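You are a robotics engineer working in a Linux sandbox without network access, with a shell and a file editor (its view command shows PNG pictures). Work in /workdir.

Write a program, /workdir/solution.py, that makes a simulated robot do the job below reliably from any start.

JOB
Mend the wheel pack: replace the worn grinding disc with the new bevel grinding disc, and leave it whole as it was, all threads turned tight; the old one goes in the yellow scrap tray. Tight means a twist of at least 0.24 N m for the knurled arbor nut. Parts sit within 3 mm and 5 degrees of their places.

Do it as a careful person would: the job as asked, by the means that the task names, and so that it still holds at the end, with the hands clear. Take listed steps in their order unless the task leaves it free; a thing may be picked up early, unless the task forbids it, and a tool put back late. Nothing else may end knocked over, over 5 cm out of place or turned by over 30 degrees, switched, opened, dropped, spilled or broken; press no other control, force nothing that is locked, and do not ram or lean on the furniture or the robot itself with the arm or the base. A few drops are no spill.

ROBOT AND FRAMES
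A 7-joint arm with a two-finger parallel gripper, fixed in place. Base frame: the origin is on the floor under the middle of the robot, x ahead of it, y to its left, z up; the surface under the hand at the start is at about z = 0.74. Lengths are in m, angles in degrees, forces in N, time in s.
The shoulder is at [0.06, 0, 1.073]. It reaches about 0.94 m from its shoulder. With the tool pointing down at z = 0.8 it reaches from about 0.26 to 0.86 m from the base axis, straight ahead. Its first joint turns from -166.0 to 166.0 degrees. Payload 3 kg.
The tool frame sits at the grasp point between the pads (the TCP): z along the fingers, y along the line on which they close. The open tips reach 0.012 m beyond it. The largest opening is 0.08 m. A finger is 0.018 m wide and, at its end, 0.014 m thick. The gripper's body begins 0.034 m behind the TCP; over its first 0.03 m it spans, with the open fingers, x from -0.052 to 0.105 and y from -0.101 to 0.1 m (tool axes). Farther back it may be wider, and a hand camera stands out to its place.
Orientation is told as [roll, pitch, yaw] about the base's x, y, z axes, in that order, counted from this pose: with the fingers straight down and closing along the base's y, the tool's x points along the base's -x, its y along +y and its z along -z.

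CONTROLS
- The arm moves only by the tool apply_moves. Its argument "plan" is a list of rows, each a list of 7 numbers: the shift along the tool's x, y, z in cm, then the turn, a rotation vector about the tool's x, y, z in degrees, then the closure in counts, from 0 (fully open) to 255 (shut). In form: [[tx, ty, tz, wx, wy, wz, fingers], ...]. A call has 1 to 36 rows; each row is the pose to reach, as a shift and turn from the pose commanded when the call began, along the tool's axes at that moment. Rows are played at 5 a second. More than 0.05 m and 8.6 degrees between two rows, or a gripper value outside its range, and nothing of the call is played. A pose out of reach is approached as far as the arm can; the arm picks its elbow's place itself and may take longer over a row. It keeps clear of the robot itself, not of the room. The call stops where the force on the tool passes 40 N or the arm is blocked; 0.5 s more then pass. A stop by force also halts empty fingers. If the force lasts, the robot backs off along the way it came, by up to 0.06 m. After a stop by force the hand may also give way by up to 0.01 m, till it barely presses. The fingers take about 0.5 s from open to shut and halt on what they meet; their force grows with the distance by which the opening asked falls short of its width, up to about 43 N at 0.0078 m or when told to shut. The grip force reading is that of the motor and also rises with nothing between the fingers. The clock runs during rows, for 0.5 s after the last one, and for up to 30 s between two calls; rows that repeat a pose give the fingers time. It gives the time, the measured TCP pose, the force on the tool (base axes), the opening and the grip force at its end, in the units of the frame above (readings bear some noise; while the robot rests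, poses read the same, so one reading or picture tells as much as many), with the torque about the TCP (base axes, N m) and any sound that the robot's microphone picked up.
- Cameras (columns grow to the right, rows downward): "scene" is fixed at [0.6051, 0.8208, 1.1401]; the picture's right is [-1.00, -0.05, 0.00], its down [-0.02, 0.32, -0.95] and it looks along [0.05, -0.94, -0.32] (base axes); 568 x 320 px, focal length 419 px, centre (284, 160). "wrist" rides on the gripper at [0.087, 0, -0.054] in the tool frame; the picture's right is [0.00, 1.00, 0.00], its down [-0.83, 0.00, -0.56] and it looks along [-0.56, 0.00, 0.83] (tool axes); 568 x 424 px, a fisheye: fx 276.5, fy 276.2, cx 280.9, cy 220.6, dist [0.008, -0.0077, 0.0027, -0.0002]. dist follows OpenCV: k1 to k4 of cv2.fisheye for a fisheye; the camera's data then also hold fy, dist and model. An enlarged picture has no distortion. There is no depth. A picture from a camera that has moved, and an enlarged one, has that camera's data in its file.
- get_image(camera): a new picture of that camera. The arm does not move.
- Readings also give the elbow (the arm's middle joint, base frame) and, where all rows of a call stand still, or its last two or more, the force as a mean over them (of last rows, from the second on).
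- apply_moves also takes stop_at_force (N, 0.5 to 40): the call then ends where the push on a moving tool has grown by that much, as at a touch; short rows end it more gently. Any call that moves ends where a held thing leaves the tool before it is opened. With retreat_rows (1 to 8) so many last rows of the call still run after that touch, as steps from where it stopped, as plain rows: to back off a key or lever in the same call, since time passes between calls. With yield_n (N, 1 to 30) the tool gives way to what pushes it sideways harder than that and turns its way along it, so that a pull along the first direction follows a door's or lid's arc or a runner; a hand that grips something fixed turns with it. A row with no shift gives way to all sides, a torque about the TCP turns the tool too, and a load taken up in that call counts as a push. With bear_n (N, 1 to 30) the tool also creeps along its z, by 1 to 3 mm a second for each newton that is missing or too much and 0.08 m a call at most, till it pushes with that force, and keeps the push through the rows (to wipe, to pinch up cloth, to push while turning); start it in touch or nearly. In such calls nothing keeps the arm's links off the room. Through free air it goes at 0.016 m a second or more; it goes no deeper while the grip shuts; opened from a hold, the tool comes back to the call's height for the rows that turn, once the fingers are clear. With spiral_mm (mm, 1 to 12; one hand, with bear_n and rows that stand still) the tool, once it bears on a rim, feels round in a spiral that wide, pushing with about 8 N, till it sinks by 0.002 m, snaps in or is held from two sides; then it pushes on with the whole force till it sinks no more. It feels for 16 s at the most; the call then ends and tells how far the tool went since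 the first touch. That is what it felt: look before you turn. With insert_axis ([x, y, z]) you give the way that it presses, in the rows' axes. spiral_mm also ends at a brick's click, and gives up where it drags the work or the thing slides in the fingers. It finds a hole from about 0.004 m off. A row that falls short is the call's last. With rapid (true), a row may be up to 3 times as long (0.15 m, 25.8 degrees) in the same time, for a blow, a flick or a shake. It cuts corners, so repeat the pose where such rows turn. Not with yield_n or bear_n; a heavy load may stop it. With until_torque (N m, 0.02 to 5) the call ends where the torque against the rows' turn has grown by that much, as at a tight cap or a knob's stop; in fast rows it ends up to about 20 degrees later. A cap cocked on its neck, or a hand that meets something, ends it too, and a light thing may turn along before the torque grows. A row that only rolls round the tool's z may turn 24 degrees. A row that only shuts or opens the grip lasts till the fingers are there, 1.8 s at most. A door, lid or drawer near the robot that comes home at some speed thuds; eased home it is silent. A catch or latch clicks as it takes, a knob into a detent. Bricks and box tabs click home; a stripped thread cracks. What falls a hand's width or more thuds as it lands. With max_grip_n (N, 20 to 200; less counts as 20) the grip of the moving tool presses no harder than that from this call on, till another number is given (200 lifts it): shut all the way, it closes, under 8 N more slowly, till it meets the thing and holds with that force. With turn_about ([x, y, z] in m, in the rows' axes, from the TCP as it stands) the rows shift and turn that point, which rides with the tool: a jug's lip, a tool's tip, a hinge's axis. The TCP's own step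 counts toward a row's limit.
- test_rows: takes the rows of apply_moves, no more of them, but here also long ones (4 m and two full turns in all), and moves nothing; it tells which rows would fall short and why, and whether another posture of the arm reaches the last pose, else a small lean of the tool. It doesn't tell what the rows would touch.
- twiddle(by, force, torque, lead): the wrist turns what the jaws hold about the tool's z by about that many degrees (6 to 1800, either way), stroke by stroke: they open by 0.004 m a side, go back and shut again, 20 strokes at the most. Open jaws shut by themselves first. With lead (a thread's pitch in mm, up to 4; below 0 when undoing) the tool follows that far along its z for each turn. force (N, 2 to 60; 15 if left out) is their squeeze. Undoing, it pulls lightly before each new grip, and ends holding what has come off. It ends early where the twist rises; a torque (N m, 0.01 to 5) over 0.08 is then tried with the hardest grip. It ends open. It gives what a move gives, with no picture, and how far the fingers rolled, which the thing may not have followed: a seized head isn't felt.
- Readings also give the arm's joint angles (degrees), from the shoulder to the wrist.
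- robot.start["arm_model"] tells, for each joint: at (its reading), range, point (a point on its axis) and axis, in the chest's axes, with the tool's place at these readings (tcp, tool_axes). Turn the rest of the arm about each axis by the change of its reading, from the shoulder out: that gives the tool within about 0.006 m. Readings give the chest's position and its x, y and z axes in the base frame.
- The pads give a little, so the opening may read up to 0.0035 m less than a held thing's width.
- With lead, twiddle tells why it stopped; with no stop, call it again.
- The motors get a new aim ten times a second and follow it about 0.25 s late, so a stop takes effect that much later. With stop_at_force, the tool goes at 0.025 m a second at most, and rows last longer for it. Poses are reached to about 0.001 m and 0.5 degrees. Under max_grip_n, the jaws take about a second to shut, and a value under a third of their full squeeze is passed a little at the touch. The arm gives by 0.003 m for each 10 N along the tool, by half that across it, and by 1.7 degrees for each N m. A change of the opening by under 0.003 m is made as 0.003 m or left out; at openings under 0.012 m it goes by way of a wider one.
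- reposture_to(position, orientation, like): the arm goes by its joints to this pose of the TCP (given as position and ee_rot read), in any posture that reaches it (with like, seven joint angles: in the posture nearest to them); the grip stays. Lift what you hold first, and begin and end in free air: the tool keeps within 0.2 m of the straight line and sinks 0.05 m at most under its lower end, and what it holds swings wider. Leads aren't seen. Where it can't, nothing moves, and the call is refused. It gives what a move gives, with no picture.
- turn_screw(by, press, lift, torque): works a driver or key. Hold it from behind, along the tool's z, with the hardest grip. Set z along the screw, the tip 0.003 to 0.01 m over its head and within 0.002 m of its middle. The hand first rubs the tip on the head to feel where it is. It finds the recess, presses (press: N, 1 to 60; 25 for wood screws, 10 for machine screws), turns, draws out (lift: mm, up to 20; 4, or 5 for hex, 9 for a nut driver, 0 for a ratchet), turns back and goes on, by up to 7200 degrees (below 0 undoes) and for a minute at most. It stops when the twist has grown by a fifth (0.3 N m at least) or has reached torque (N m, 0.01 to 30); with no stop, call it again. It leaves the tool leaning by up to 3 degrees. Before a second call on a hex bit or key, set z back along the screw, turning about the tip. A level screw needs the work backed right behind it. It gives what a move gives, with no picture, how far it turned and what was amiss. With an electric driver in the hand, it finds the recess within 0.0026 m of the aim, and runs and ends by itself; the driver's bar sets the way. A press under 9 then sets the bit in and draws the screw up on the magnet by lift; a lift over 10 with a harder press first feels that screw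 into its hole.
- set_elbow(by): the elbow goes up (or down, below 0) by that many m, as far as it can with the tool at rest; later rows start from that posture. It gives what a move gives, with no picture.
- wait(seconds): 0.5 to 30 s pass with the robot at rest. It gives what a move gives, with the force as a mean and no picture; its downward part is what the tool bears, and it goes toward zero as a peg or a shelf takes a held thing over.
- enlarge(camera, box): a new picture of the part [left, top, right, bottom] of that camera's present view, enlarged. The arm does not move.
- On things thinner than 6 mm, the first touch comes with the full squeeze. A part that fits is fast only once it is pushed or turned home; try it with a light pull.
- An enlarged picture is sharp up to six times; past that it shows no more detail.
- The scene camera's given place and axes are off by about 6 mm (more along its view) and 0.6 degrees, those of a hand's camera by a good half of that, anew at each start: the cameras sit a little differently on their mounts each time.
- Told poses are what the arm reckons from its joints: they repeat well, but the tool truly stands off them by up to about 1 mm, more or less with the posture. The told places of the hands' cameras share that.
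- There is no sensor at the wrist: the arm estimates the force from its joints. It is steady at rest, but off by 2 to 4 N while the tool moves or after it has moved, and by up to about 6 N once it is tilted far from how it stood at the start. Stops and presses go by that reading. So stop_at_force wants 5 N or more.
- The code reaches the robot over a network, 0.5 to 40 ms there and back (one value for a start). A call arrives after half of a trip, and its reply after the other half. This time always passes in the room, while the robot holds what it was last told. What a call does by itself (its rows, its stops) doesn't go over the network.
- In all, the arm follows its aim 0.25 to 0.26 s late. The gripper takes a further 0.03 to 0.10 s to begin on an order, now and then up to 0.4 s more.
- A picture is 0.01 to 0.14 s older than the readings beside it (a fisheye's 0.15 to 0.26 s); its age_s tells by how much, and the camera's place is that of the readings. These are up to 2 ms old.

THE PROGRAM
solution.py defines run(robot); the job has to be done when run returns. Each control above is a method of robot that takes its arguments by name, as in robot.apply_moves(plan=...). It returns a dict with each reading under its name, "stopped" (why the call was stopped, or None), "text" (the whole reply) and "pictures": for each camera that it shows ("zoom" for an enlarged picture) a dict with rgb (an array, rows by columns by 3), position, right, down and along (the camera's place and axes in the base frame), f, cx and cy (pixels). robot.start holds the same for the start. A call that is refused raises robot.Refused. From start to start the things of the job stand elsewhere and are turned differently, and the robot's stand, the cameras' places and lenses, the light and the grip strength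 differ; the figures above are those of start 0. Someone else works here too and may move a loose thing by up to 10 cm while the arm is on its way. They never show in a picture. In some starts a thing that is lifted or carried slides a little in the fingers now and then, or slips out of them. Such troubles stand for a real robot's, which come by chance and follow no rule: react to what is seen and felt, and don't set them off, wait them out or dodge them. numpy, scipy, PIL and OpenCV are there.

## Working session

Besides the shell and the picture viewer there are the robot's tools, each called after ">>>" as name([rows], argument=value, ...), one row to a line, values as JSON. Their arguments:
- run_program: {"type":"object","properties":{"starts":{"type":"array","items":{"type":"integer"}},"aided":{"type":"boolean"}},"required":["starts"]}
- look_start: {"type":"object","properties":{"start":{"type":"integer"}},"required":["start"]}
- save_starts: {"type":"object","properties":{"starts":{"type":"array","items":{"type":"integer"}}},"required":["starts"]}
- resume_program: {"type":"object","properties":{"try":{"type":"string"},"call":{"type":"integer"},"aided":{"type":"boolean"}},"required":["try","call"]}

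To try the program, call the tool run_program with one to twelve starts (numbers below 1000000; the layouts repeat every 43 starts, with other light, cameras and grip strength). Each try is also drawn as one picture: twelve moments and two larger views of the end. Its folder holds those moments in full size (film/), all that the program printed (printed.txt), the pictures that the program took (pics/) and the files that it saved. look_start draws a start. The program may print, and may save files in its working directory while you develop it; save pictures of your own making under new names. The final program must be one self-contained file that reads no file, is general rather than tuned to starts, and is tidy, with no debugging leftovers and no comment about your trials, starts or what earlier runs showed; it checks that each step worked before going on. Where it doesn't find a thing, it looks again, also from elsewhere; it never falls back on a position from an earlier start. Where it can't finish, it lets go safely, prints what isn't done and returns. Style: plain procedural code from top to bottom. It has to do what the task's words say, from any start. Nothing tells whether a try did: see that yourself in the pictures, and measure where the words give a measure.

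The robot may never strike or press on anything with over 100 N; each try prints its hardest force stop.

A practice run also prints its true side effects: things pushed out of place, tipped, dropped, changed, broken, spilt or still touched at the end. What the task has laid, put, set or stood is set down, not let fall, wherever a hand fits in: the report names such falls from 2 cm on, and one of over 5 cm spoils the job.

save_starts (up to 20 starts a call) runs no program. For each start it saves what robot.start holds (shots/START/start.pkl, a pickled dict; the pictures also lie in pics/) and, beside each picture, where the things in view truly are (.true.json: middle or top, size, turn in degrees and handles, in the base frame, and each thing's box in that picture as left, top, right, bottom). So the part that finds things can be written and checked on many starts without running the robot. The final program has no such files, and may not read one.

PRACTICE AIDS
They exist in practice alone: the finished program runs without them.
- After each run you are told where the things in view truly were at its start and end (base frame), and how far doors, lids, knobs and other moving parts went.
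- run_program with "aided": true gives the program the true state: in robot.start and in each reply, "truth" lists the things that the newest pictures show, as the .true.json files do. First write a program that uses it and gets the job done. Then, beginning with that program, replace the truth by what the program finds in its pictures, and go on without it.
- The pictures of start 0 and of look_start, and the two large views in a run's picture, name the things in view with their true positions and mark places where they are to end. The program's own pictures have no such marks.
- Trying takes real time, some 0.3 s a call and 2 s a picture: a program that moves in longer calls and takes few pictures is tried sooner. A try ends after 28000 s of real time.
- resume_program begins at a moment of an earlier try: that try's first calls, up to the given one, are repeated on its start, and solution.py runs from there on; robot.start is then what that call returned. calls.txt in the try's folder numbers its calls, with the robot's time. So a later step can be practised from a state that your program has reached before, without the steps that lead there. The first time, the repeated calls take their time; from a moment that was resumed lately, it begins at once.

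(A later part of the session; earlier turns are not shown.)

```bash
cd /workdir && cat src/c_vis.py src/d_map.py
```

```text
# ---------------------------------------------------------------- pictures

def project(cam, points):
    """Pixels (u, v) of base-frame points."""
    d = np.asarray(points, float) - cam["position"]
    x, y, z = d @ cam["right"], d @ cam["down"], d @ cam["along"]
    if cam.get("model") == "fisheye":
        r = np.maximum(np.hypot(x, y), 1e-9)
        a = np.arctan2(r, z)
        k = cam["dist"]
        scale = a * (1 + a * a * (k[0] + a * a * (k[1] + a * a * (k[2] + a * a * k[3])))) / r
    else:
        scale = 1 / np.maximum(z, 1e-3)
    return np.stack([cam["cx"] + cam["f"] * x * scale,
                     cam["cy"] + cam.get("fy", cam["f"]) * y * scale], -1)


def sample(image, uv, outside=0.0):
    """Bilinear values of an image at pixels of shape (n, m, 2)."""
    uv = np.asarray(uv, np.float32)
    return cv2.remap(image, uv[..., 0], uv[..., 1], cv2.INTER_LINEAR,
                     borderMode=cv2.BORDER_CONSTANT, borderValue=(outside,) * 4)


def clear_view(cam):
    """Mask of the pixels that neither the hand, its load nor the lens's rim hides."""
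    rows, cols = cam["rgb"].shape[:2]
    mask = np.zeros((rows, cols), np.uint8)
    mask[3:-3, 3:-3] = 1
    if "tool" not in cam:
        return mask
    tcp, axes, opening = cam["tool"]
    if cam.get("model") == "fisheye":
        v, u = np.mgrid[:rows, :cols]
        mask[np.hypot(u - cam["cx"], v - cam["cy"]) > 1.0 * cam["f"]] = 0
    half = opening / 2
    blocks = [[(x, y, -0.036) for x in (-0.05, 0.034) for y in np.linspace(-0.1, 0.1, 21)]]
    for side in (-1, 1):
        tip = [(x, side * (half + y), z) for x in (-0.011, 0.011)
               for y in (-0.001, 0.017) for z in (-0.009, 0.0135)]
        root = [(x, side * (half + y), z) for x in (-0.013, 0.013)
                for y, z in ((0.006, -0.008), (0.02, 0.0), (0.014, -0.036), (0.036, -0.022), (0.036, -0.036))]
        blocks += [tip, root]
    if cam.get("load"):
        turn = np.linspace(0, 2 * np.pi, 24)
        blocks.append([(cam["load"] * np.cos(t), cam["load"] * np.sin(t), z) for t in turn for z in (-0.005, 0.016)])
    for block in blocks:
        uv = np.clip(project(cam, tcp + np.array(block) @ axes.T), -2e4, 2e4)
        if block is blocks[0]:
            edge = uv[21:]
            cv2.fillPoly(mask, [np.int32(np.vstack([edge, edge[::-1] + (0, 2e3)]))], 0)
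        else:
            cv2.fillConvexPoly(mask, cv2.convexHull(np.int32(uv)), 0)
    return mask


def prepare(cam, tone=None):
    """Adds the channels in which things are sought: log brightness and log colour ratios.

    They count from the given tone, or else from that of the picture's grey areas.
    """
    logs = np.log(cv2.GaussianBlur(cam["rgb"].astype(np.float32), (0, 0), 0.8) + 8)
    channels = np.stack([logs.mean(2), logs[..., 0] - logs[..., 1], logs[..., 2] - logs[..., 1]])
    cam["clear"] = clear_view(cam)
    if tone is None:
        tone = np.median(channels[:, (cam["clear"] > 0) & (np.hypot(*channels[1:]) < 0.4)], 1)
    cam["tone"] = tone
    cam["grey"], cam["red"], cam["blue"] = channels - tone[:, None, None]
    return cam


def axis_frame(axis):
    """Two unit vectors across an axis."""
    a = np.cross(axis, (1.0, 0, 0) if abs(axis[0]) < 0.8 else (0, 1.0, 0))
    a /= np.linalg.norm(a)
    return a, np.cross(axis, a)


def ring_points(cam, shape, foot, axis):
    """Points on those edges of a round part that the camera can see.

    Gives their offsets from the foot, their outward normals in the picture and their ring numbers.
    """
    a, b = axis_frame(axis)
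    offsets, normals, numbers = [], [], []
    for number, (radius, height, faces, _, _) in enumerate(shape["rings"]):
        turn = np.linspace(0, 2 * np.pi, int(24 + 2400 * radius), endpoint=False)
        out = np.outer(np.cos(turn), a) + np.outer(np.sin(turn), b)
        offset = radius * out + height * axis
        eye = cam["position"] - foot - offset
        eye /= np.linalg.norm(eye, axis=1, keepdims=True)
        facing = [np.cos(np.radians(f)) * (out * eye).sum(1) + np.sin(np.radians(f)) * (eye @ axis)
                  for f in faces]
        if len(facing) == 1:
            seen = facing[0] > 0.15
        else:
            seen = (np.maximum(*facing) > 0.06) & (np.minimum(*facing) < -0.06)
        if radius < 0.7 * shape["radius"]:
            seen &= np.sign(sum(faces)) * (eye @ axis) > 0.1
        for cover_radius, cover_height in shape.get("covers", ()):
            if cover_height > height + 1e-4:
                rise = (cover_height - height) / np.maximum(eye @ axis, 0.05)
                passing = offset + rise[:, None] * eye - cover_height * axis
                seen &= np.linalg.norm(passing, axis=1) > cover_radius
        uv = project(cam, foot + offset)
        along = project(cam, foot + offset + 1e-4 * np.cross(axis, out)) - uv
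        normal = along[:, ::-1] * (1, -1) / np.linalg.norm(along, axis=1, keepdims=True)
        normal *= np.sign(((project(cam, foot + offset + 1e-4 * out) - uv) * normal).sum(1))[:, None]
        seen &= sample(cam["clear"], uv[None])[0] > 0
        offsets.append(offset[seen])
        normals.append(normal[seen])
        numbers.append(np.full(seen.sum(), number))
    return np.vstack(offsets), np.vstack(normals), np.concatenate(numbers)


def edge_steps(cam, shape, uv, normals, numbers, shifts, gap):
    """Step of each ring's own channel across its edge, at the given shifts along the normals."""
    steps = np.zeros((len(uv), len(shifts)), np.float32)
    spots = uv[:, None] + shifts[None, :, None] * normals[:, None]
    for number, (_, _, _, channel, sign) in enumerate(shape["rings"]):
        own = numbers == number
        if own.any():
            reach = gap * normals[own][:, None]
            step = sample(cam[channel], spots[own] + reach, np.nan) - sample(cam[channel], spots[own] - reach, np.nan)
            steps[own] = np.nan_to_num(step * sign if sign else np.abs(step))
    return steps


def fit_rings(cam, shape, foot, axis, tilts, windows=(3, 2, 1.2, 0.8, 0.6, 0.6)):
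    """Moves a round part until its edges lie on the picture's; the windows are in mm.

    Gives its foot, its axis and the share of its visible edges that were found.
    """
    share = 0.0
    for window in windows:
        offsets, normals, numbers = ring_points(cam, shape, foot, axis)
        if len(offsets) < 25:
            return foot, axis, 0.0
        uv = project(cam, foot + offsets)
        pixel = cam["f"] * 0.001 / np.linalg.norm(foot - cam["position"])
        shifts = np.linspace(-1, 1, 31) * max(window * pixel, 2.0)
        steps = edge_steps(cam, shape, uv, normals, numbers, shifts, max(1.2, 0.2 * pixel))
        best = np.argmax(steps * (1 - 0.4 * (shifts / shifts[-1]) ** 2), 1)
        strength = steps[np.arange(len(uv)), best]
        peak = np.maximum(steps - 0.6 * strength[:, None], 0) * (np.abs(shifts - shifts[best][:, None]) < 2.5)
        miss = (peak * shifts).sum(1) / (peak.sum(1) + 1e-9) / pixel
        found = (strength > 0.04) & (best > 0) & (best < len(shifts) - 1)
        share = np.mean(found & (np.abs(miss) < 0.3))
        a, b = axis_frame(axis)
        moves = [0.001 * e for e in np.eye(3)]
        if tilts:
            moves += [np.cross(e, offsets) * np.radians(1) for e in (a, b)]
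        slope = np.stack([((project(cam, foot + offsets + 0.1 * m) - uv) * normals).sum(1) * 10 / pixel
                          for m in moves], 1)
        change = np.zeros(len(moves))
        for spread in (window, window / 2, window / 4):
            weight = found * np.minimum(strength / 0.15, 1) / (1 + ((miss - slope @ change) / spread) ** 2) ** 2
            change = np.linalg.solve(slope.T @ (weight[:, None] * slope) + 0.01 * np.eye(len(moves)),
                                     slope.T @ (weight * miss))
        foot = foot + 0.001 * change[:3]
        if tilts:
            axis = Rotation.from_rotvec(np.radians(change[3] * a + change[4] * b)).apply(axis)
    return foot, axis, share


def best_shifts(cam, shape, foot, axis, reach, count):
    """The places across the line of sight, within reach of the foot, where the edges match best."""
    offsets, normals, numbers = ring_points(cam, shape, foot, axis)
    if len(offsets) < 25:
        return []
    sight = (foot - cam["position"]) / np.linalg.norm(foot - cam["position"])
    a, b = axis_frame(sight)
    ticks = np.arange(-reach, reach + 1e-6, 0.0007)
    grid = (ticks[:, None, None] * a + ticks[None, :, None] * b).reshape(-1, 3)
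    uv = project(cam, foot + offsets)
    slide = project(cam, foot + grid) - project(cam, foot)
    gap = max(1.5, cam["f"] * 0.0007 / np.linalg.norm(foot - cam["position"]))
    score = np.zeros(len(grid))
    for number, (_, _, _, channel, sign) in enumerate(shape["rings"]):
        own = numbers == number
        if own.any():
            spots = uv[own][None] + slide[:, None]
            step = (sample(cam[channel], spots + gap * normals[own], np.nan)
                    - sample(cam[channel], spots - gap * normals[own], np.nan))
            score += np.clip(np.nan_to_num(step * sign if sign else np.abs(step)), 0, 0.3).sum(1)
    score = score.reshape(len(ticks), -1)
    peaks = np.flatnonzero(score == ndimage.maximum_filter(score, 5))
    return [foot + grid[i] for i in peaks[np.argsort(-score.flat[peaks])][:count]]


def locate(cam, shape, guesses, reach, tilts):
    """Best fit of a round part, begun from one guess (foot, axis) after another until it fits very well."""
    best = (*guesses[0], 0.0)
    for foot, axis in guesses:
        if best[2] > 0.9:
            break
        for start in best_shifts(cam, shape, foot, axis, reach, 2):
            fits = [best, fit_rings(cam, shape, start, axis, False)]
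            if tilts:
                fits.append(fit_rings(cam, shape, fits[1][0], axis, True, (1.5, 1.0, 0.8, 0.6, 0.6)))
                fits.append(fit_rings(cam, shape, start, axis, True))
            best = max(fits, key=lambda fit: fit[2])
    return fit_rings(cam, shape, best[0], best[1], tilts, (0.8, 0.6, 0.6)) if best[2] else best


def circle_in(cam, middle, axis, radius):
    """The pixels of a circle."""
    turn = np.linspace(0, 2 * np.pi, 90)[None, :, None]
    a, b = axis_frame(axis)
    return project(cam, middle + radius * (np.cos(turn) * a + np.sin(turn) * b))


def has_tint(cam, part, foot, axis):
    """Whether a thing at this pose is yellow or not, as that part is."""
    uv = circle_in(cam, foot + part["height"] / 2 * axis, axis, part["face"])
    values = sample(cam["blue"], uv)[sample(cam["clear"], uv) > 0]
    return len(values) > 10 and (np.median(values) < YELLOW) == part["yellow"]


def shows_underside(cam, foot, axis):
    """Whether the nut's upper face is its underside, where the bore has the wider chamfer."""
    foot = fit_rings(cam, dict(NUT, rings=NUT["rings"][:2]), foot, axis, False, (1, 0.6, 0.6))[0]
    face = foot + NUT["height"] * axis * (axis[2] > 0)
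    radii = np.arange(0.0095, 0.004, -0.00005)
    grey = np.vstack([sample(cam["grey"], circle_in(cam, face, axis, radius)) for radius in radii])
    off_face = np.abs(grey - grey[:10].mean(0)) > 0.06
    return np.median(radii[np.argmax(off_face, 0)] * off_face.any(0)) > 0.0073


def remounted(cam, error):
    """A wrist camera's data with the error of its mount (mm and degrees, in the tool's axes) taken out."""
    axes = cam["tool"][1]
    turn = Rotation.from_rotvec(axes @ error[3:6], degrees=True).as_matrix()
    return dict(cam, position=cam["position"] + axes @ error[:3] / 1000,
                **{name: turn @ cam[name] for name in ("right", "down", "along")})


def come_to_rest():
    note(state["robot"].wait(seconds=0.5))
    check_hold()


def wrist_picture(reply, name, masked):
    cam = dict(reply["pictures"][name], tool=(state["tcp"], state["axes"], state["opening"]))
    # The camera's told place and the tool's differ by a steady amount; all places count as the tool's do.
    state["camera offsets"].append(cam["position"] - state["tcp"] - state["axes"] @ CAMERA)
    cam["position"] = cam["position"] - np.median(state["camera offsets"], 0)
    if masked and state["held"]:
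        cam["load"] = state["held"]["radius"] + 0.003
    return remounted(cam, state["mount error"])


def wide_view():
    """A whole picture of the wrist camera."""
    come_to_rest()
    state["wide"] = prepare(wrist_picture(state["robot"].get_image(camera="wrist"), "wrist", True))
    return state["wide"]


def close_view(point, radius, masked=True):
    """An enlarged picture of the wrist camera round a point."""
    come_to_rest()
    wide = state["wide"]
    as_then = wide["tool"][0] + wide["tool"][1] @ ((point - state["tcp"]) @ state["axes"])
    half = int(np.clip(wide["f"] * radius / np.linalg.norm(as_then - wide["position"]), 36, 150))
    u, v = np.clip(project(wide, as_then), half, np.array(wide["rgb"].shape[1::-1]) - half).astype(int).tolist()
    reply = state["robot"].enlarge(camera="wrist", box=[u - half, v - half, u + half, v + half])
    return prepare(wrist_picture(reply, "zoom", masked), wide["tone"])


# ---------------------------------------------------------------- the table from above

def ground(middle, z, half):
    """A square grid of points at height z, CELL apart."""
    ticks = np.arange(-half, half + 1e-6, CELL)
    return np.stack(np.broadcast_arrays(middle[0] + ticks[None, :], middle[1] + ticks[:, None], z), -1)


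def from_above(cam, channel, grid):
    """A channel of the picture laid on a grid; NaN where the grid isn't seen."""
    uv = project(cam, grid)
    return np.where(sample(cam["clear"], uv) > 0, sample(cam[channel], uv), np.nan).astype(np.float32)


def match_sides(views, grid, sides, angles, cap):
    """Best place for a set of straight edges: (middle, angle, score from 0 to 1).

    A side is (axis of its normal, offset along it, its middle, its length, weight) in the thing's
    own axes; the weight is above 0 where the view rises along that axis. A side whose middle is
    not 0 marks where an edge must have ended, and can only lower the score.
    """
    slopes = []
    for view in views:
        slopes.append([np.roll(view, -2, axis) - np.roll(view, 2, axis) for axis in (1, 0)])
    seen = np.isfinite(slopes).all(1, keepdims=True)
    slopes = np.where(seen, slopes, 0)
    slopes *= np.minimum(1, cap / (np.linalg.norm(slopes, axis=1, keepdims=True) + 1e-6)) / cap
    gx, gy = np.float32(slopes.sum(0) / np.maximum(seen.sum(0), 1))
    size = len(grid)
    centre = (size - 1) / 2
    full = sum(abs(w) * length for _, _, middle, length, w in sides if middle == 0)

    def best_at(angle):
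        c, s = np.cos(np.radians(angle)), np.sin(np.radians(angle))
        back = np.array([[c, -s, centre * (1 - c + s)], [s, c, centre * (1 - s - c)]])
        turned = [cv2.warpAffine(np.float32(g), back, (size, size), flags=cv2.INTER_LINEAR | cv2.WARP_INVERSE_MAP)
                  for g in (c * gx + s * gy, c * gy - s * gx)]
        score = 0
        for axis, offset, middle, length, weight in sides:
            cells = int(length / CELL) | 1
            line = cv2.blur(turned[axis], (cells, 1) if axis else (1, cells), borderType=cv2.BORDER_CONSTANT)
            shift = (middle, offset) if axis else (offset, middle)
            move = np.array([[1, 0, -shift[0] / CELL], [0, 1, -shift[1] / CELL]])
            share = weight * length / full * cv2.warpAffine(line, move, (size, size))
            score = score + (share if middle == 0 else np.minimum(share, 0))
        _, top, _, (u, v) = cv2.minMaxLoc(cv2.GaussianBlur(score, (0, 0), 1.0))
        return grid[0, 0, :2] + CELL * (back @ (u, v, 1)), angle, top

    rough = max((best_at(angle) for angle in angles), key=lambda found: found[2])
    return max((best_at(rough[1] + d) for d in np.arange(-2, 2.1, 0.5)), key=lambda found: found[2])


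def rectangle(length, width):
    """The sides of a rectangle that is brighter than its ground."""
    return [(0, -length / 2, 0, width, 1), (0, length / 2, 0, width, -1),
            (1, -width / 2, 0, length, 1), (1, width / 2, 0, length, -1)]


def steepness(view):
    """How much a view from above changes over a few cells."""
    smooth = cv2.GaussianBlur(view, (0, 0), 1.0)
    return np.hypot(*[np.roll(smooth, -2, axis) - np.roll(smooth, 2, axis) for axis in (0, 1)])


def ring_mean(view, inner, outer):
    """Mean of a view from above over a ring round each cell."""
    ticks = np.arange(-int(outer / CELL), int(outer / CELL) + 1) * CELL
    distance = np.hypot(ticks[:, None], ticks[None, :])
    ring = np.float32((distance >= inner) & (distance <= outer))
    return cv2.filter2D(np.float32(view), -1, ring / ring.sum())


def arbor_in(cam):
    """Where a picture shows the pack's green and brown discs above its dark base, or None."""
    grid = ground((0.4, 0.1), TABLE, 0.8)[::2, ::2]
    toward = np.arctan2(cam["position"][1] - grid[..., 1], cam["position"][0] - grid[..., 0])
    votes = 1.0
    for radius, height, likeness in ((0.028, 0.064, -cam["red"] / 0.25), (0.027, 0.101, cam["red"] / 0.3),
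                                     (0.028, 0.064, -cam["grey"] / 0.5), (0.052, 0.015, -cam["grey"] / 0.3)):
        likeness = np.float32(np.clip(likeness, 0, 1) * cam["clear"])
        rims = [grid + np.stack(np.broadcast_arrays(radius * np.cos(toward + turn), radius * np.sin(toward + turn),
                                                    height), -1) for turn in (-0.7, 0, 0.7)]
        votes = votes * np.mean([sample(likeness, project(cam, rim)) for rim in rims], 0)
    return grid[votes > 0.9 * votes.max()].mean(0) if votes.max() > 0.3 else None


def likely_spots(cams, part, around, half):
    """The places on the table, best first, where the pictures show a lone thing of the part's size and tint."""
    grid = ground(around, TABLE + 0.014, half)
    score = 0
    for cam in cams:
        grey, blue = from_above(cam, "grey", grid), from_above(cam, "blue", grid)
        busy = np.clip(np.nan_to_num(steepness(grey) + steepness(blue)) / 0.3 - 0.15, 0, 1)
        lone = ring_mean(busy, 0, part["radius"]) - 0.7 * ring_mean(busy, part["radius"] + 0.014, part["radius"] + 0.026)
        face = ring_mean((blue < YELLOW) == part["yellow"], part["face"] - 0.003, part["face"] + 0.003)
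        hub = ring_mean(blue > YELLOW, 0.008, 0.014)
        score = np.maximum(score, lone * (face * hub) ** 2)
    out = distance_out(np.moveaxis(grid, 2, 0))
    peaks = (score == ndimage.maximum_filter(score, 21)) & (score > 0.12) & (out > 0.22) & (out < 0.9)
    away = np.linalg.norm(grid[peaks][:, :2] - around[:2], axis=1)
    rank = score[peaks] - 0.5 * away + 0.3 * (away < 0.025)
    return list(grid[peaks][np.argsort(-rank)])


def bare_spots(cam):
    """Places of bare table near the arbor, each with a cost: lowest for wide room on the robot's side."""
    arbor = state["arbor"]
    grid = ground(arbor, TABLE, 0.34)
    grey, red, blue = (from_above(cam, channel, grid) for channel in ("grey", "red", "blue"))
    plain = (steepness(grey) < 0.07) & (np.hypot(red, blue) < 0.15)
    areas, _ = ndimage.label(plain)
    away = np.linalg.norm(grid - arbor, axis=2)
    beside = areas[plain & (away < 0.13)]
    if len(beside) == 0:
        return []
    room = ndimage.distance_transform_edt(np.pad(areas == np.bincount(beside).argmax(), 1))[1:-1, 1:-1] * CELL
    wish = polar(max(distance_out(arbor) - 0.17, 0.36), azimuth(arbor), TABLE)
    cost = 10 * np.linalg.norm(grid - wish, axis=2) + 100 * np.maximum(0.065 - room, 0)
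    out = distance_out(np.moveaxis(grid, 2, 0))
    good = (room > 0.04) & (away > 0.15) & (out > 0.33) & (out < 0.76)
    good[np.arange(len(grid)) % 5 > 0] = good[:, np.arange(len(grid)) % 5 > 0] = False
    return sorted(zip(cost[good], grid[good]), key=lambda spot: spot[0])[:12]
```

```bash
cd /workdir && cat src/e_plan.py src/f_find.py
```

```text
# ---------------------------------------------------------------- what is in the hand's way

def post(middle, radius, low, high):
    """Points on an upright cylinder."""
    rims = [(radius, z) for z in np.arange(high, low, -0.005)] + [(r, high) for r in np.arange(0, radius, 0.004)]
    return np.array([(middle[0] + r * np.cos(t), middle[1] + r * np.sin(t), z)
                     for r, z in rims for t in np.linspace(0, 2 * np.pi, int(1 + 1400 * r), endpoint=False)])


def sheet(corner, first, second, spacing):
    """Points on a parallelogram."""
    a, b = (np.linspace(0, 1, int(np.linalg.norm(side) / spacing) + 2) for side in (first, second))
    return (corner + a[:, None, None] * first + b[None, :, None] * second).reshape(-1, 3)


def map_board(cams, around, half):
    """Notes the peg board and its pegs, if the pictures show it."""
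    grid = ground(around, TABLE + 0.008, half)
    middle, angle, score = match_sides([from_above(cam, "grey", grid) for cam in cams], grid,
                                       rectangle(0.232, 0.161), range(0, 180, 3), 0.25)
    if score > 0.55:
        along, across, _ = turned("z", angle).T
        top = at_height(middle, TABLE + 0.008)
        pegs = [top + x * along + y * across for x in (-0.078, 0, 0.078) for y in (-0.043, 0.043)]
        state["things"]["board"] = (sheet(top - 0.118 * along - 0.083 * across, 0.236 * along, 0.166 * across, 0.005), 0.001)
        state["things"]["collars"] = (np.vstack([post(peg, 0.015, top[2], TABLE + 0.014) for peg in pegs]), 0.005)
        state["things"]["pegs"] = (np.vstack([post(peg, 0.005, top[2], TABLE + 0.024) for peg in pegs]), 0.007)


def map_tray(cams, around, half):
    """Notes the scrap tray, and tells whether the pictures show it."""
    grid = ground(around, TABLE + 0.028, half)
    views = [np.clip(-from_above(cam, "blue", grid), 0.1, 0.8) for cam in cams]
    middle, angle, score = match_sides(views, grid, rectangle(0.14, 0.12), range(0, 180, 4), 0.4)
    if len(cams) == 1:
        # A wall that is seen from outside widens the outline down to its foot.
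        eye = (cams[0]["position"] - at_height(middle, TABLE)) @ turned("z", angle)
        sides = [(axis, offset - weight * max(-weight * eye[axis] - abs(offset), 0) * 0.028 / eye[2], 0, length, weight)
                 for axis, offset, _, length, weight in rectangle(0.14, 0.12)]
        middle, angle, score = match_sides(views, grid, sides, angle + np.arange(-4, 5, 2), 0.4)
    if score < 0.5:
        return False
    state["tray"] = (at_height(middle, TRAY_FLOOR), turned("z", angle))
    corners = at_height(middle, TABLE) + np.array([(-1, -1, 0), (1, -1, 0), (1, 1, 0), (-1, 1, 0)]) * (0.067, 0.057, 0) @ turned("z", angle).T
    walls = [sheet(corners[i - 1], corners[i] - corners[i - 1], 0.028 * UP, 0.005) for i in range(4)]
    state["things"]["tray"] = (np.vstack(walls), 0.008)
    return True


def map_leaflet(cams):
    """Notes the sloping leaflet behind the arbor by its lower edge, if the pictures show it."""
    heading = azimuth(state["arbor"])
    grid = ground(polar(distance_out(state["arbor"]) + 0.2, heading, 0), TABLE + 0.005, 0.45)
    middle, angle, score = match_sides([from_above(cam, "grey", grid) for cam in cams], grid,
                                       [(0, 0, 0, 0.4, 1), (0, 0, 0.27, 0.1, -2), (0, 0, -0.27, 0.1, -2)],
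                                       heading + np.arange(-44, 45, 2), 0.25)
    if score > 0.55:
        back, across, _ = turned("z", angle).T
        face = sheet(at_height(middle, TABLE) - 0.22 * across, 0.44 * across, 0.175 * back + 0.265 * UP, 0.012)
        state["things"]["leaflet"] = (face, 0.025)


def map_cap(cams, around):
    """Notes the blue cap that stands near the leaflet, if the pictures show it."""
    grid = ground(around, TABLE + 0.018, 0.4)
    blue = np.mean([(from_above(cam, "blue", grid) > 0.3) & (from_above(cam, "red", grid) < -0.3) for cam in cams], 0)
    blue = ring_mean(blue, 0, 0.014)
    if blue.max() > 0.45:
        peak = grid.reshape(-1, 3)[blue.argmax()]
        middle = grid[(blue > 0.7 * blue.max()) & (np.linalg.norm(grid - peak, axis=2) < 0.04)].mean(0)
        state["things"]["cap"] = (post(middle, 0.014, TABLE, TABLE + 0.038), 0.015)


def hand_boxes(opening):
    """Lowest and highest corners of the boxes that hold one half of the hand, in the tool's axes."""
    half = opening / 2
    return np.array([((-0.009, half, 0), (0.009, half + 0.015, 0.012)),
                     ((-0.01, half, -0.012), (0.01, half + 0.019, 0)),
                     ((-0.012, half, -0.034), (0.012, half + 0.032, -0.012)),
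                     ((-0.036, 0, -0.13), (0.04, 0.104, -0.034)),
                     ((-0.052, 0, -0.13), (0, 0.104, -0.043)),
                     ((0.04, 0, -0.12), (0.106, 0.05, -0.052)),
                     ((0.04, 0, -0.12), (0.125, 0.05, -0.068))])


def lowest_of_hand(axes, opening):
    """How far the hand reaches down below the TCP."""
    boxes = hand_boxes(opening)
    down = -axes[2]
    return np.max(np.max(boxes * (down[0], abs(down[1]), down[2]), 1).sum(1))


def wrist_of(tcp, axes):
    """The point of the tool's axis at the wrist, and the wrist's middle."""
    neck = tcp - 0.207 * axes[:, 2]
    out = neck - SHOULDER
    return neck, neck - 0.088 * unit(out - (out @ axes[:, 2]) * axes[:, 2])


def strain(tcp, axes):
    """A cost for how near a pose takes the arm to its full stretch, or the wrist to a contortion."""
    out = wrist_of(tcp, axes)[1] - SHOULDER
    stretch = np.linalg.norm(out)
    if stretch > STRETCH:
        return np.inf
    at_wrist = np.arccos((FOREARM ** 2 + stretch ** 2 - UPPER_ARM ** 2) / (2 * FOREARM * stretch))
    slope = np.arcsin(out[2] / stretch) - at_wrist - np.radians(12)
    inward = axes[:, 2] @ (np.sin(slope) * unit(at_height(out, 0)) - np.cos(slope) * UP)
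    sideways = np.degrees(np.arctan2(axes[:, 2] @ unit(np.cross(UP, out)), max(inward, 0) + 0.1))
    spin = yaw_of(axes, azimuth(tcp) + MID_SPIN) - azimuth(tcp) + sideways
    return (80 * max(stretch - 0.7, 0) + 15 * max(0.1 - inward, 0) + 100 * max(-0.1 - inward, 0)
            + (sideways / 40) ** 2 + max(abs(spin - MID_SPIN) - 145, 0))


def gap_to(points, tcp, axes, opening):
    """Least distance of the hand and the forearm from the points; below 0 where one lies inside."""
    local = (points - tcp) @ axes
    local[:, 1] = np.abs(local[:, 1])
    gaps = []
    for low, high in hand_boxes(opening):
        outside = np.maximum(low - local, local - high)
        gaps.append(np.min(np.linalg.norm(np.maximum(outside, 0), axis=1) + np.minimum(outside.max(1), 0)))
    neck, wrist = wrist_of(tcp, axes)
    left = unit(np.cross(UP, wrist - SHOULDER))
    elbow = wrist + 0.3 * unit(SHOULDER + 0.13 * UP - wrist)
    for a, b, radius in ((tcp - 0.15 * axes[:, 2], neck, 0.055), (neck, wrist, 0.052),
                         (wrist, elbow, 0.052), (wrist + 0.035 * left, elbow + 0.035 * left, 0.045)):
        share = np.clip((points - a) @ (b - a) / ((b - a) @ (b - a)), 0, 1)
        gaps.append(np.linalg.norm(points - a - share[:, None] * (b - a), axis=1).min() - radius)
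    return min(gaps)


def obstacles(part):
    """What the hand must keep clear of while it handles a part: (points, the gap wished for)."""
    arbor = state["arbor"]
    stack = np.vstack([post(arbor, 0.028, TABLE, FLANGE["seat"]), post(arbor, 0.018, FLANGE["seat"], STUD_TOP)])
    things = [*state["things"].values(), (post(arbor, 0.062, TABLE, TABLE + 0.016), 0.001), (stack, 0.02)]
    for other in (NUT, FLANGE, WORN, NEW):
        place = state["places"][other["name"]]
        if other is not part and not on_arbor(place):
            things.append((post(place, other["radius"], TABLE, place[2] + other["height"]), 0.01))
    return things


def cheapest(choices, things, opening):
    """Of the choices (cost, TCP, axes), the cheapest once the arm's stretch and the hand's room are counted in."""
    best = (35.0, None, None)
    for cost, tcp, axes in choices:
        if cost >= best[0]:
            break
        if tcp[2] - lowest_of_hand(axes, opening) < TABLE:
            continue
        cost += strain(tcp, axes)
        way_in = (tcp, tcp - 0.06 * axes[:, 2])
        for points, wished in things:
            if cost >= best[0]:
                break
            near = points[np.linalg.norm(points - tcp, axis=1) < 0.2 + 2 * (points[:, 2] - TABLE)]
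            if len(near):
                gap = min(gap_to(near, position, axes, opening) for position in way_in)
                cost += 4 * np.clip(1 - gap / wished, 0, 1) ** 2 + (10 - 2500 * gap if gap < 0 else 0)
        if cost < best[0]:
            best = (cost, tcp, axes)
    return best[1:]


def best_pose(choices, opening, part):
    """The cheapest of the choices that the arm can take: its TCP and axes."""
    choices = sorted(choices, key=lambda choice: choice[0])
    things = obstacles(part)
    for _ in range(15):
        tcp, axes = cheapest(choices, things, opening)
        if tcp is None:
            break
        if within_reach(tcp, axes):
            return tcp, axes
        choices = [choice for choice in choices if np.abs(choice[2] - axes).max() > 0.1]
    raise Setback(f"the hand has no room or reach at the {part['name']}'s place")


def hand_poses(place, lean, pointing=-UP):
    """The hand's turns about a direction, with a lean that lifts its camera's side: (cost, axes)."""
    return [(abs(spin) / 150, tool_axes(azimuth(place) + spin, pointing) @ turned("y", lean))
            for spin in range(-100, 191, 10)]


def plan_grip(part, foot, axis):
    """TCP and axes for taking a loose part by its rim; unless it lies right side up, so that it can be turned up."""
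    choices = []
    if abs(axis[2]) < 0.6:
        heading = np.degrees(np.arctan2(axis[1], axis[0]))
        for cost, about, lean in ((0, 180, -33), (1, 180, -20), (2, 0, 45), (3, 180, 0), (4, 0, 30), (8, 0, 0)):
            axes = tool_axes(heading + about) @ turned("y", lean)
            choices.append((cost, foot + 0.01 * axis - 0.005 * axes[:, 2], axes))
        return best_pose(choices, part["width"] + 0.013, part)
    leans = [(3 + abs(lean) / 8 if lean else 0, lean) for lean in range(-30, 31, 5)]
    if axis[2] < 0:
        foot, axis = foot + part["height"] * axis, -axis
        leans = [(0, -33), (5, 0), (8, 15), (8, -15), (9, 30)]
    for cost, lean in leans:
        cos, sin = np.cos(np.radians(lean)), abs(np.sin(np.radians(lean)))
        for more, axes in hand_poses(foot, lean, -axis):
            for shallow in (0, 0.0015, 0.003):
                height = max(part["hold"], 0.0135) + 0.012 * (cos - 1) + 0.009 * sin + shallow
                tcp = foot + 0.01 * axis - axes[:, 2] * (height - 0.01) / cos
                choices.append((cost + more + 1000 * shallow, tcp, axes))
    return best_pose(choices, part["width"] + 0.013, part)


def plan_release(part, spots):
    """TCP and axes for setting the held part on one of the spots (cost, place).

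    It goes down right side up if the hand can lean that far, else on its edge, else upside down.
    """
    offset, axis = state["in hand"]
    slant = np.degrees(np.arctan2(axis[0], -axis[2]))
    tilts = [(3 + abs(tilt) / 8 if tilt else 0, tilt) for tilt in range(-40, 41, 5)]
    tilts += [(10, 87), (10, -87), (11, 93), (11, -93), (18, 180), (18, -180)]
    choices = []
    for cost, tilt in tilts:
        for more, axes in hand_poses(spots[0][1], slant - tilt):
            foot, rise = axes @ offset, (axes @ axis)[2]
            depth = part["radius"] * abs(np.sin(np.radians(tilt))) + part["height"] * max(-rise, 0) - foot[2]
            fall = max(lowest_of_hand(axes, part["width"]) - depth, 0)
            if fall < 0.012:
                shift = (-foot[0], -foot[1], depth + fall + 0.001)
                choices += [(cost + more + 400 * fall + extra, spot + shift, axes) for extra, spot in spots]
    return best_pose(choices, part["width"] + 0.009, part)

# ---------------------------------------------------------------- finding things

def on_arbor(place):
    return place[2] > TABLE + 0.09


def middle_of(part, foot, axis):
    return foot + part["height"] / 2 * axis


def middle_height(part, axis):
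    """How high a part's middle stands over what it rests on."""
    return part["radius"] * np.hypot(*axis[:2]) + part["height"] / 2 * abs(axis[2])


def look_from(place, back=0.0, z=CRUISE, spin=0, aside=0):
    """Takes the hand over a place, or so far short of it and so many degrees aside."""
    heading = azimuth(place) + aside
    travel(polar(np.clip(distance_out(place) - back, 0.38, 0.785), heading, z), tool_axes(heading + spin))


def is_reversed(cam, part, foot, axis, guess):
    """Whether a loose part lies the other way round than its fit says; where that doesn't show, the guess holds."""
    if abs(axis[2]) > 0.6 and part is not NUT:
        return part is not NEW and axis[2] < 0      # for the flange and the scrap, either side will do
    if abs(axis[2]) > 0.9 and abs(unit(cam["position"] - foot) @ axis) > 0.6 and not on_arbor(foot):
        return shows_underside(cam, foot, axis) == (axis[2] > 0)
    return axis @ guess < -0.8


def along_sight(cam, point, z):
    """The point at height z that the camera sees in line with the given one."""
    eye = cam["position"]
    return eye + (point - eye) * (z - eye[2]) / (point[2] - eye[2])


def sight(part, foot, reach, axes=None, in_hand=False):
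    """Looks closely for a part near a guessed foot. Gives a Sighting or None.

    It may lie along any of the given axes, the likeliest first; without them, it sits straight on the arbor.
    """
    mounted = axes is None
    axes = axes or [UP]
    middle = middle_of(part, foot, axes[0])
    cam = close_view(middle, part["radius"] + reach + 0.008, not in_hand)
    guesses = []
    for axis in axes:
        rise = 0 if in_hand else middle_height(part, axis) - middle_height(part, axes[0])
        guesses.append((along_sight(cam, middle, middle[2] + rise) - part["height"] / 2 * axis, axis))
    shape = part
    if on_arbor(foot) and not in_hand and part is not NUT:
        stud = [(0.0065 if z > 0.146 else 0.0105, TABLE + z - foot[2]) for z in np.arange(0.164, 0.122, -0.005)]
        shape = dict(part, covers=part.get("covers", []) + stud)
    fits = [locate(cam, NUT_HOME, guesses, reach, False)] if part is NUT and mounted else []
    if not fits or fits[0][2] < 0.85:
        fits.append(locate(cam, shape, guesses, reach, not mounted))
    foot, axis, share = max(fits, key=lambda fit: fit[2])
    if share < 0.62 or np.linalg.norm(foot - middle) > reach + 0.05 or not has_tint(cam, part, foot, axis):
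        return None
    if not in_hand and not mounted:
        flat = np.sign(axis[2]) * UP
        if angle_between(axis, flat) < np.degrees(0.0015 / part["radius"]):
            foot, axis, _ = fit_rings(cam, shape, foot, flat, False, (0.8, 0.6, 0.6))
        if is_reversed(cam, part, foot, axis, axes[0]):
            foot, axis = foot + part["height"] * axis, -axis
    return Sighting(foot, axis, share, cam)


def find_arbor():
    """Finds the wheel pack roughly, and then from close by."""
    for heading in (None, 30, -20, 80):
        if heading is not None:
            travel(polar(0.45, heading, 1.08), tool_axes(heading))
        place = arbor_in(wide_view())
        if place is None:
            place = arbor_in(prepare(dict(state["robot"].get_image(camera="scene")["pictures"]["scene"])))
        if place is not None:
            look_from(place, 0.14, 1.06)
            place = arbor_in(wide_view())
        if place is not None:
            state["arbor"] = place
            return
    raise Setback("the wheel pack is not in sight")


def calibrate(sightings):
    """Finds the error of the wrist camera's mount from sightings of the nut with the hand turned differently."""
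    def misses(guess):
        top = at_height(state["arbor"][:2] + guess[6:] / 1000, STUD_TOP)
        out = [guess[:3] / 4, guess[3:6] / 0.4]
        for foot, _, _, cam in sightings:
            seen = foot + (STUD_TOP - NUT["seat"]) * UP
            distance = np.linalg.norm(seen - cam["position"])
            true = remounted(cam, guess)
            out.append((project(true, top) - project(cam, seen)) / cam["f"] * distance / 0.00025)
            out.append([(np.linalg.norm(top - true["position"]) / distance - 1) / 0.007])
        return np.concatenate(out)

    fit = optimize.least_squares(misses, np.zeros(8), loss="soft_l1", f_scale=2)
    if np.median(np.abs(fit.fun)) > 2:
        raise Setback("the sightings of the nut disagree")
    state["mount error"] = fit.x[:6]
    state["arbor"] = state["arbor"] + (*fit.x[6:] / 1000, 0)


def survey():
    """Finds the pack, the tray, the new disc and what stands near them, and calibrates the wrist camera."""
    state["mount error"] = np.zeros(6)
    find_arbor()
    cams = [state["wide"]]
    for aside in (-20, 20):
        look_from(state["arbor"], 0.14, 1.06, aside=aside)
        cams.append(wide_view())
    sightings = []
    for spin, z in ((None, None), (135, 0.95), (90, 0.935), (45, 0.925), (-45, CRUISE)):
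        if spin is not None:
            move(at_height(state["arbor"], z), tool_axes(azimuth(state["arbor"]) + spin))
        seen = sight(NUT, at_height(state["arbor"], NUT["seat"]), 0.024)
        if seen:
            sightings.append(seen)
            state["arbor"] = at_height(seen[0], TABLE)
        elif spin is None:
            raise Setback("the nut is not in sight")
    if len(sightings) < 4:
        raise Setback("the nut is not seen clearly")
    calibrate(sightings)
    arbor = state["arbor"]
    state["places"] = {part["name"]: at_height(arbor, part["seat"]) for part in (NUT, FLANGE, WORN)}
    cams = [remounted(cam, state["mount error"]) for cam in cams]
    map_leaflet(cams)
    map_cap(cams, arbor)
    map_board(cams, arbor, 0.55)
    for aside in (None, 40, -40):
        if aside:
            look_from(arbor, 0.1, 1.06, aside=aside)
            cams.append(wide_view())
        spots = likely_spots(cams, NEW, arbor, 0.5)
        if spots and map_tray(cams, arbor, 0.55):
            state["places"][NEW["name"]] = spots[0]
            return
    raise Setback("the scrap tray or the new disc is not in sight")


def over_pack(spin=0):
    """Takes the hand over the pack and measures its axis anew. Gives the foot of its topmost part."""
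    mounted = [part for part in (NUT, FLANGE, WORN, NEW) if on_arbor(state["places"][part["name"]])]
    top = (mounted + [SPACER])[0]
    for reach in (0.008, 0.02):
        travel(at_height(state["arbor"], CRUISE), tool_axes(azimuth(state["arbor"]) + spin))
        seen = sight(top, at_height(state["arbor"], top["seat"]), reach)
        if seen:
            foot, _, _, cam = seen
            seated = abs(foot[2] - top["seat"]) < 0.003
            state["arbor"] = at_height(along_sight(cam, foot, top["seat"]) if seated else foot, TABLE)
            return foot
        find_arbor()
    raise Setback(f"the {top['name']} is not seen on the pack")


def caught_on_pack(part):
    """The foot and axis of a part that has fallen on to the pack, or None."""
    travel(at_height(state["arbor"], CRUISE), tool_axes(azimuth(state["arbor"])))
    wide_view()
    for z in (part["seat"], STUD_TOP - 0.016, STUD_TOP):
        seen = sight(part, at_height(state["arbor"], z), 0.012, (UP, -UP))
        if seen:
            middle = middle_of(part, *seen[:2])
            if np.linalg.norm((middle - state["arbor"])[:2]) < 0.012 and middle[2] > part["seat"] + 0.003:
                return seen[:2]
    return None


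def sight_on_table(part, spots, axes):
    """The best sighting of a part that rests on or near the table at one of the spots, or None."""
    sightings = []
    for spot in spots:
        middle = along_sight(state["wide"], spot, TABLE + 0.002 + middle_height(part, axes[0]))
        seen = sight(part, middle - part["height"] / 2 * axes[0], 0.016, axes)
        if seen and -0.012 < middle_of(part, *seen[:2])[2] - TABLE - middle_height(part, seen.axis) < 0.03:
            sightings.append(seen)
            if seen.share > 0.75:
                break
    return max(sightings, key=lambda seen: seen.share, default=None)


def find_loose(part):
    """Looks for a part where it was last, then round about, whichever way it lies. Gives its foot and axis."""
    last, arbor = state["places"][part["name"]], state["arbor"]
    caught = np.linalg.norm((last - arbor)[:2]) < 0.06 and caught_on_pack(part)
    if caught:
        return caught
    axes = [state["lies"].get(part["name"], UP), UP, -UP] + [turned("z", heading)[0] for heading in range(0, 360, 30)]
    for place, back, z, spin, aside in ((last, 0, CRUISE, 0, 0), (last, 0.14, 1.06, 0, 0), (arbor, 0.1, 1.06, 0, -20),
                                        (arbor, 0.1, 1.06, 0, 20), (arbor, -0.1, 1.06, 180, 0),
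                                        (arbor, 0, 1.06, 90, 0), (arbor, 0, 1.06, -90, 0)):
        look_from(place, back, z, spin, aside)
        seen = sight_on_table(part, likely_spots([wide_view()], part, last, 0.5)[:6], axes)
        if seen and np.linalg.norm(seen.foot - state["tcp"]) > 0.21:
            look_from(seen.foot)
            wide_view()
            seen = sight_on_table(part, [middle_of(part, *seen[:2])], [seen.axis] + axes)
        if seen:
            state["places"][part["name"]], state["lies"][part["name"]] = seen[:2]
            return seen[:2]
    raise Setback(f"the {part['name']} is not in sight")


def find_tray():
    """Takes the hand over the scrap tray and measures its place anew."""
    for back, z, aside in ((0.02, 0.98, 0), (0.14, 1.06, 0), (0.1, 1.06, 25), (0.1, 1.06, -25)):
        look_from(state["tray"][0], back, z, aside=aside)
        for _ in range(3):
            last = state["tray"][0]
            if not map_tray([wide_view()], last, 0.35):
                break
            if np.linalg.norm(state["tray"][0] - last) < 0.025 and z < 1:
                return
            z = 0.98
            look_from(state["tray"][0], 0.02, z)
    raise Setback("the scrap tray is not in sight")


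def measure_hold(part):
    """Notes how the part sits in the fingers, and tells whether that is straight and true."""
    tcp, axes = state["tcp"], state["axes"]
    offset, axis = state["in hand"]
    if angle_between(axis, -UP) > 45:
        return False
    seen = sight(part, tcp + axes @ offset, 0.008, [axes @ turned("y", lean) @ axis for lean in (0, -20, 20)], True)
    if not seen:
        return False
    offset, axis, eye = (seen[0] - tcp) @ axes, seen[1] @ axes, (seen.cam["position"] - tcp) @ axes
    state["in hand"] = (offset, axis)
    if angle_between(axis, -UP) > np.degrees(0.0013 / part["radius"]) or np.hypot(*offset[:2]) > 0.003:
        return False
    # The grooves of the pads centre a straight part, which tells its distance from the camera.
    middle = middle_of(part, offset, axis)
    middle = eye + (middle - eye) * eye[0] / (eye[0] - middle[0])
    state["in hand"] = ((middle[2] + part["height"] / 2) * UP, -UP)
    return -0.0025 < state["in hand"][0][2] - part["hold"] < 0.005
```

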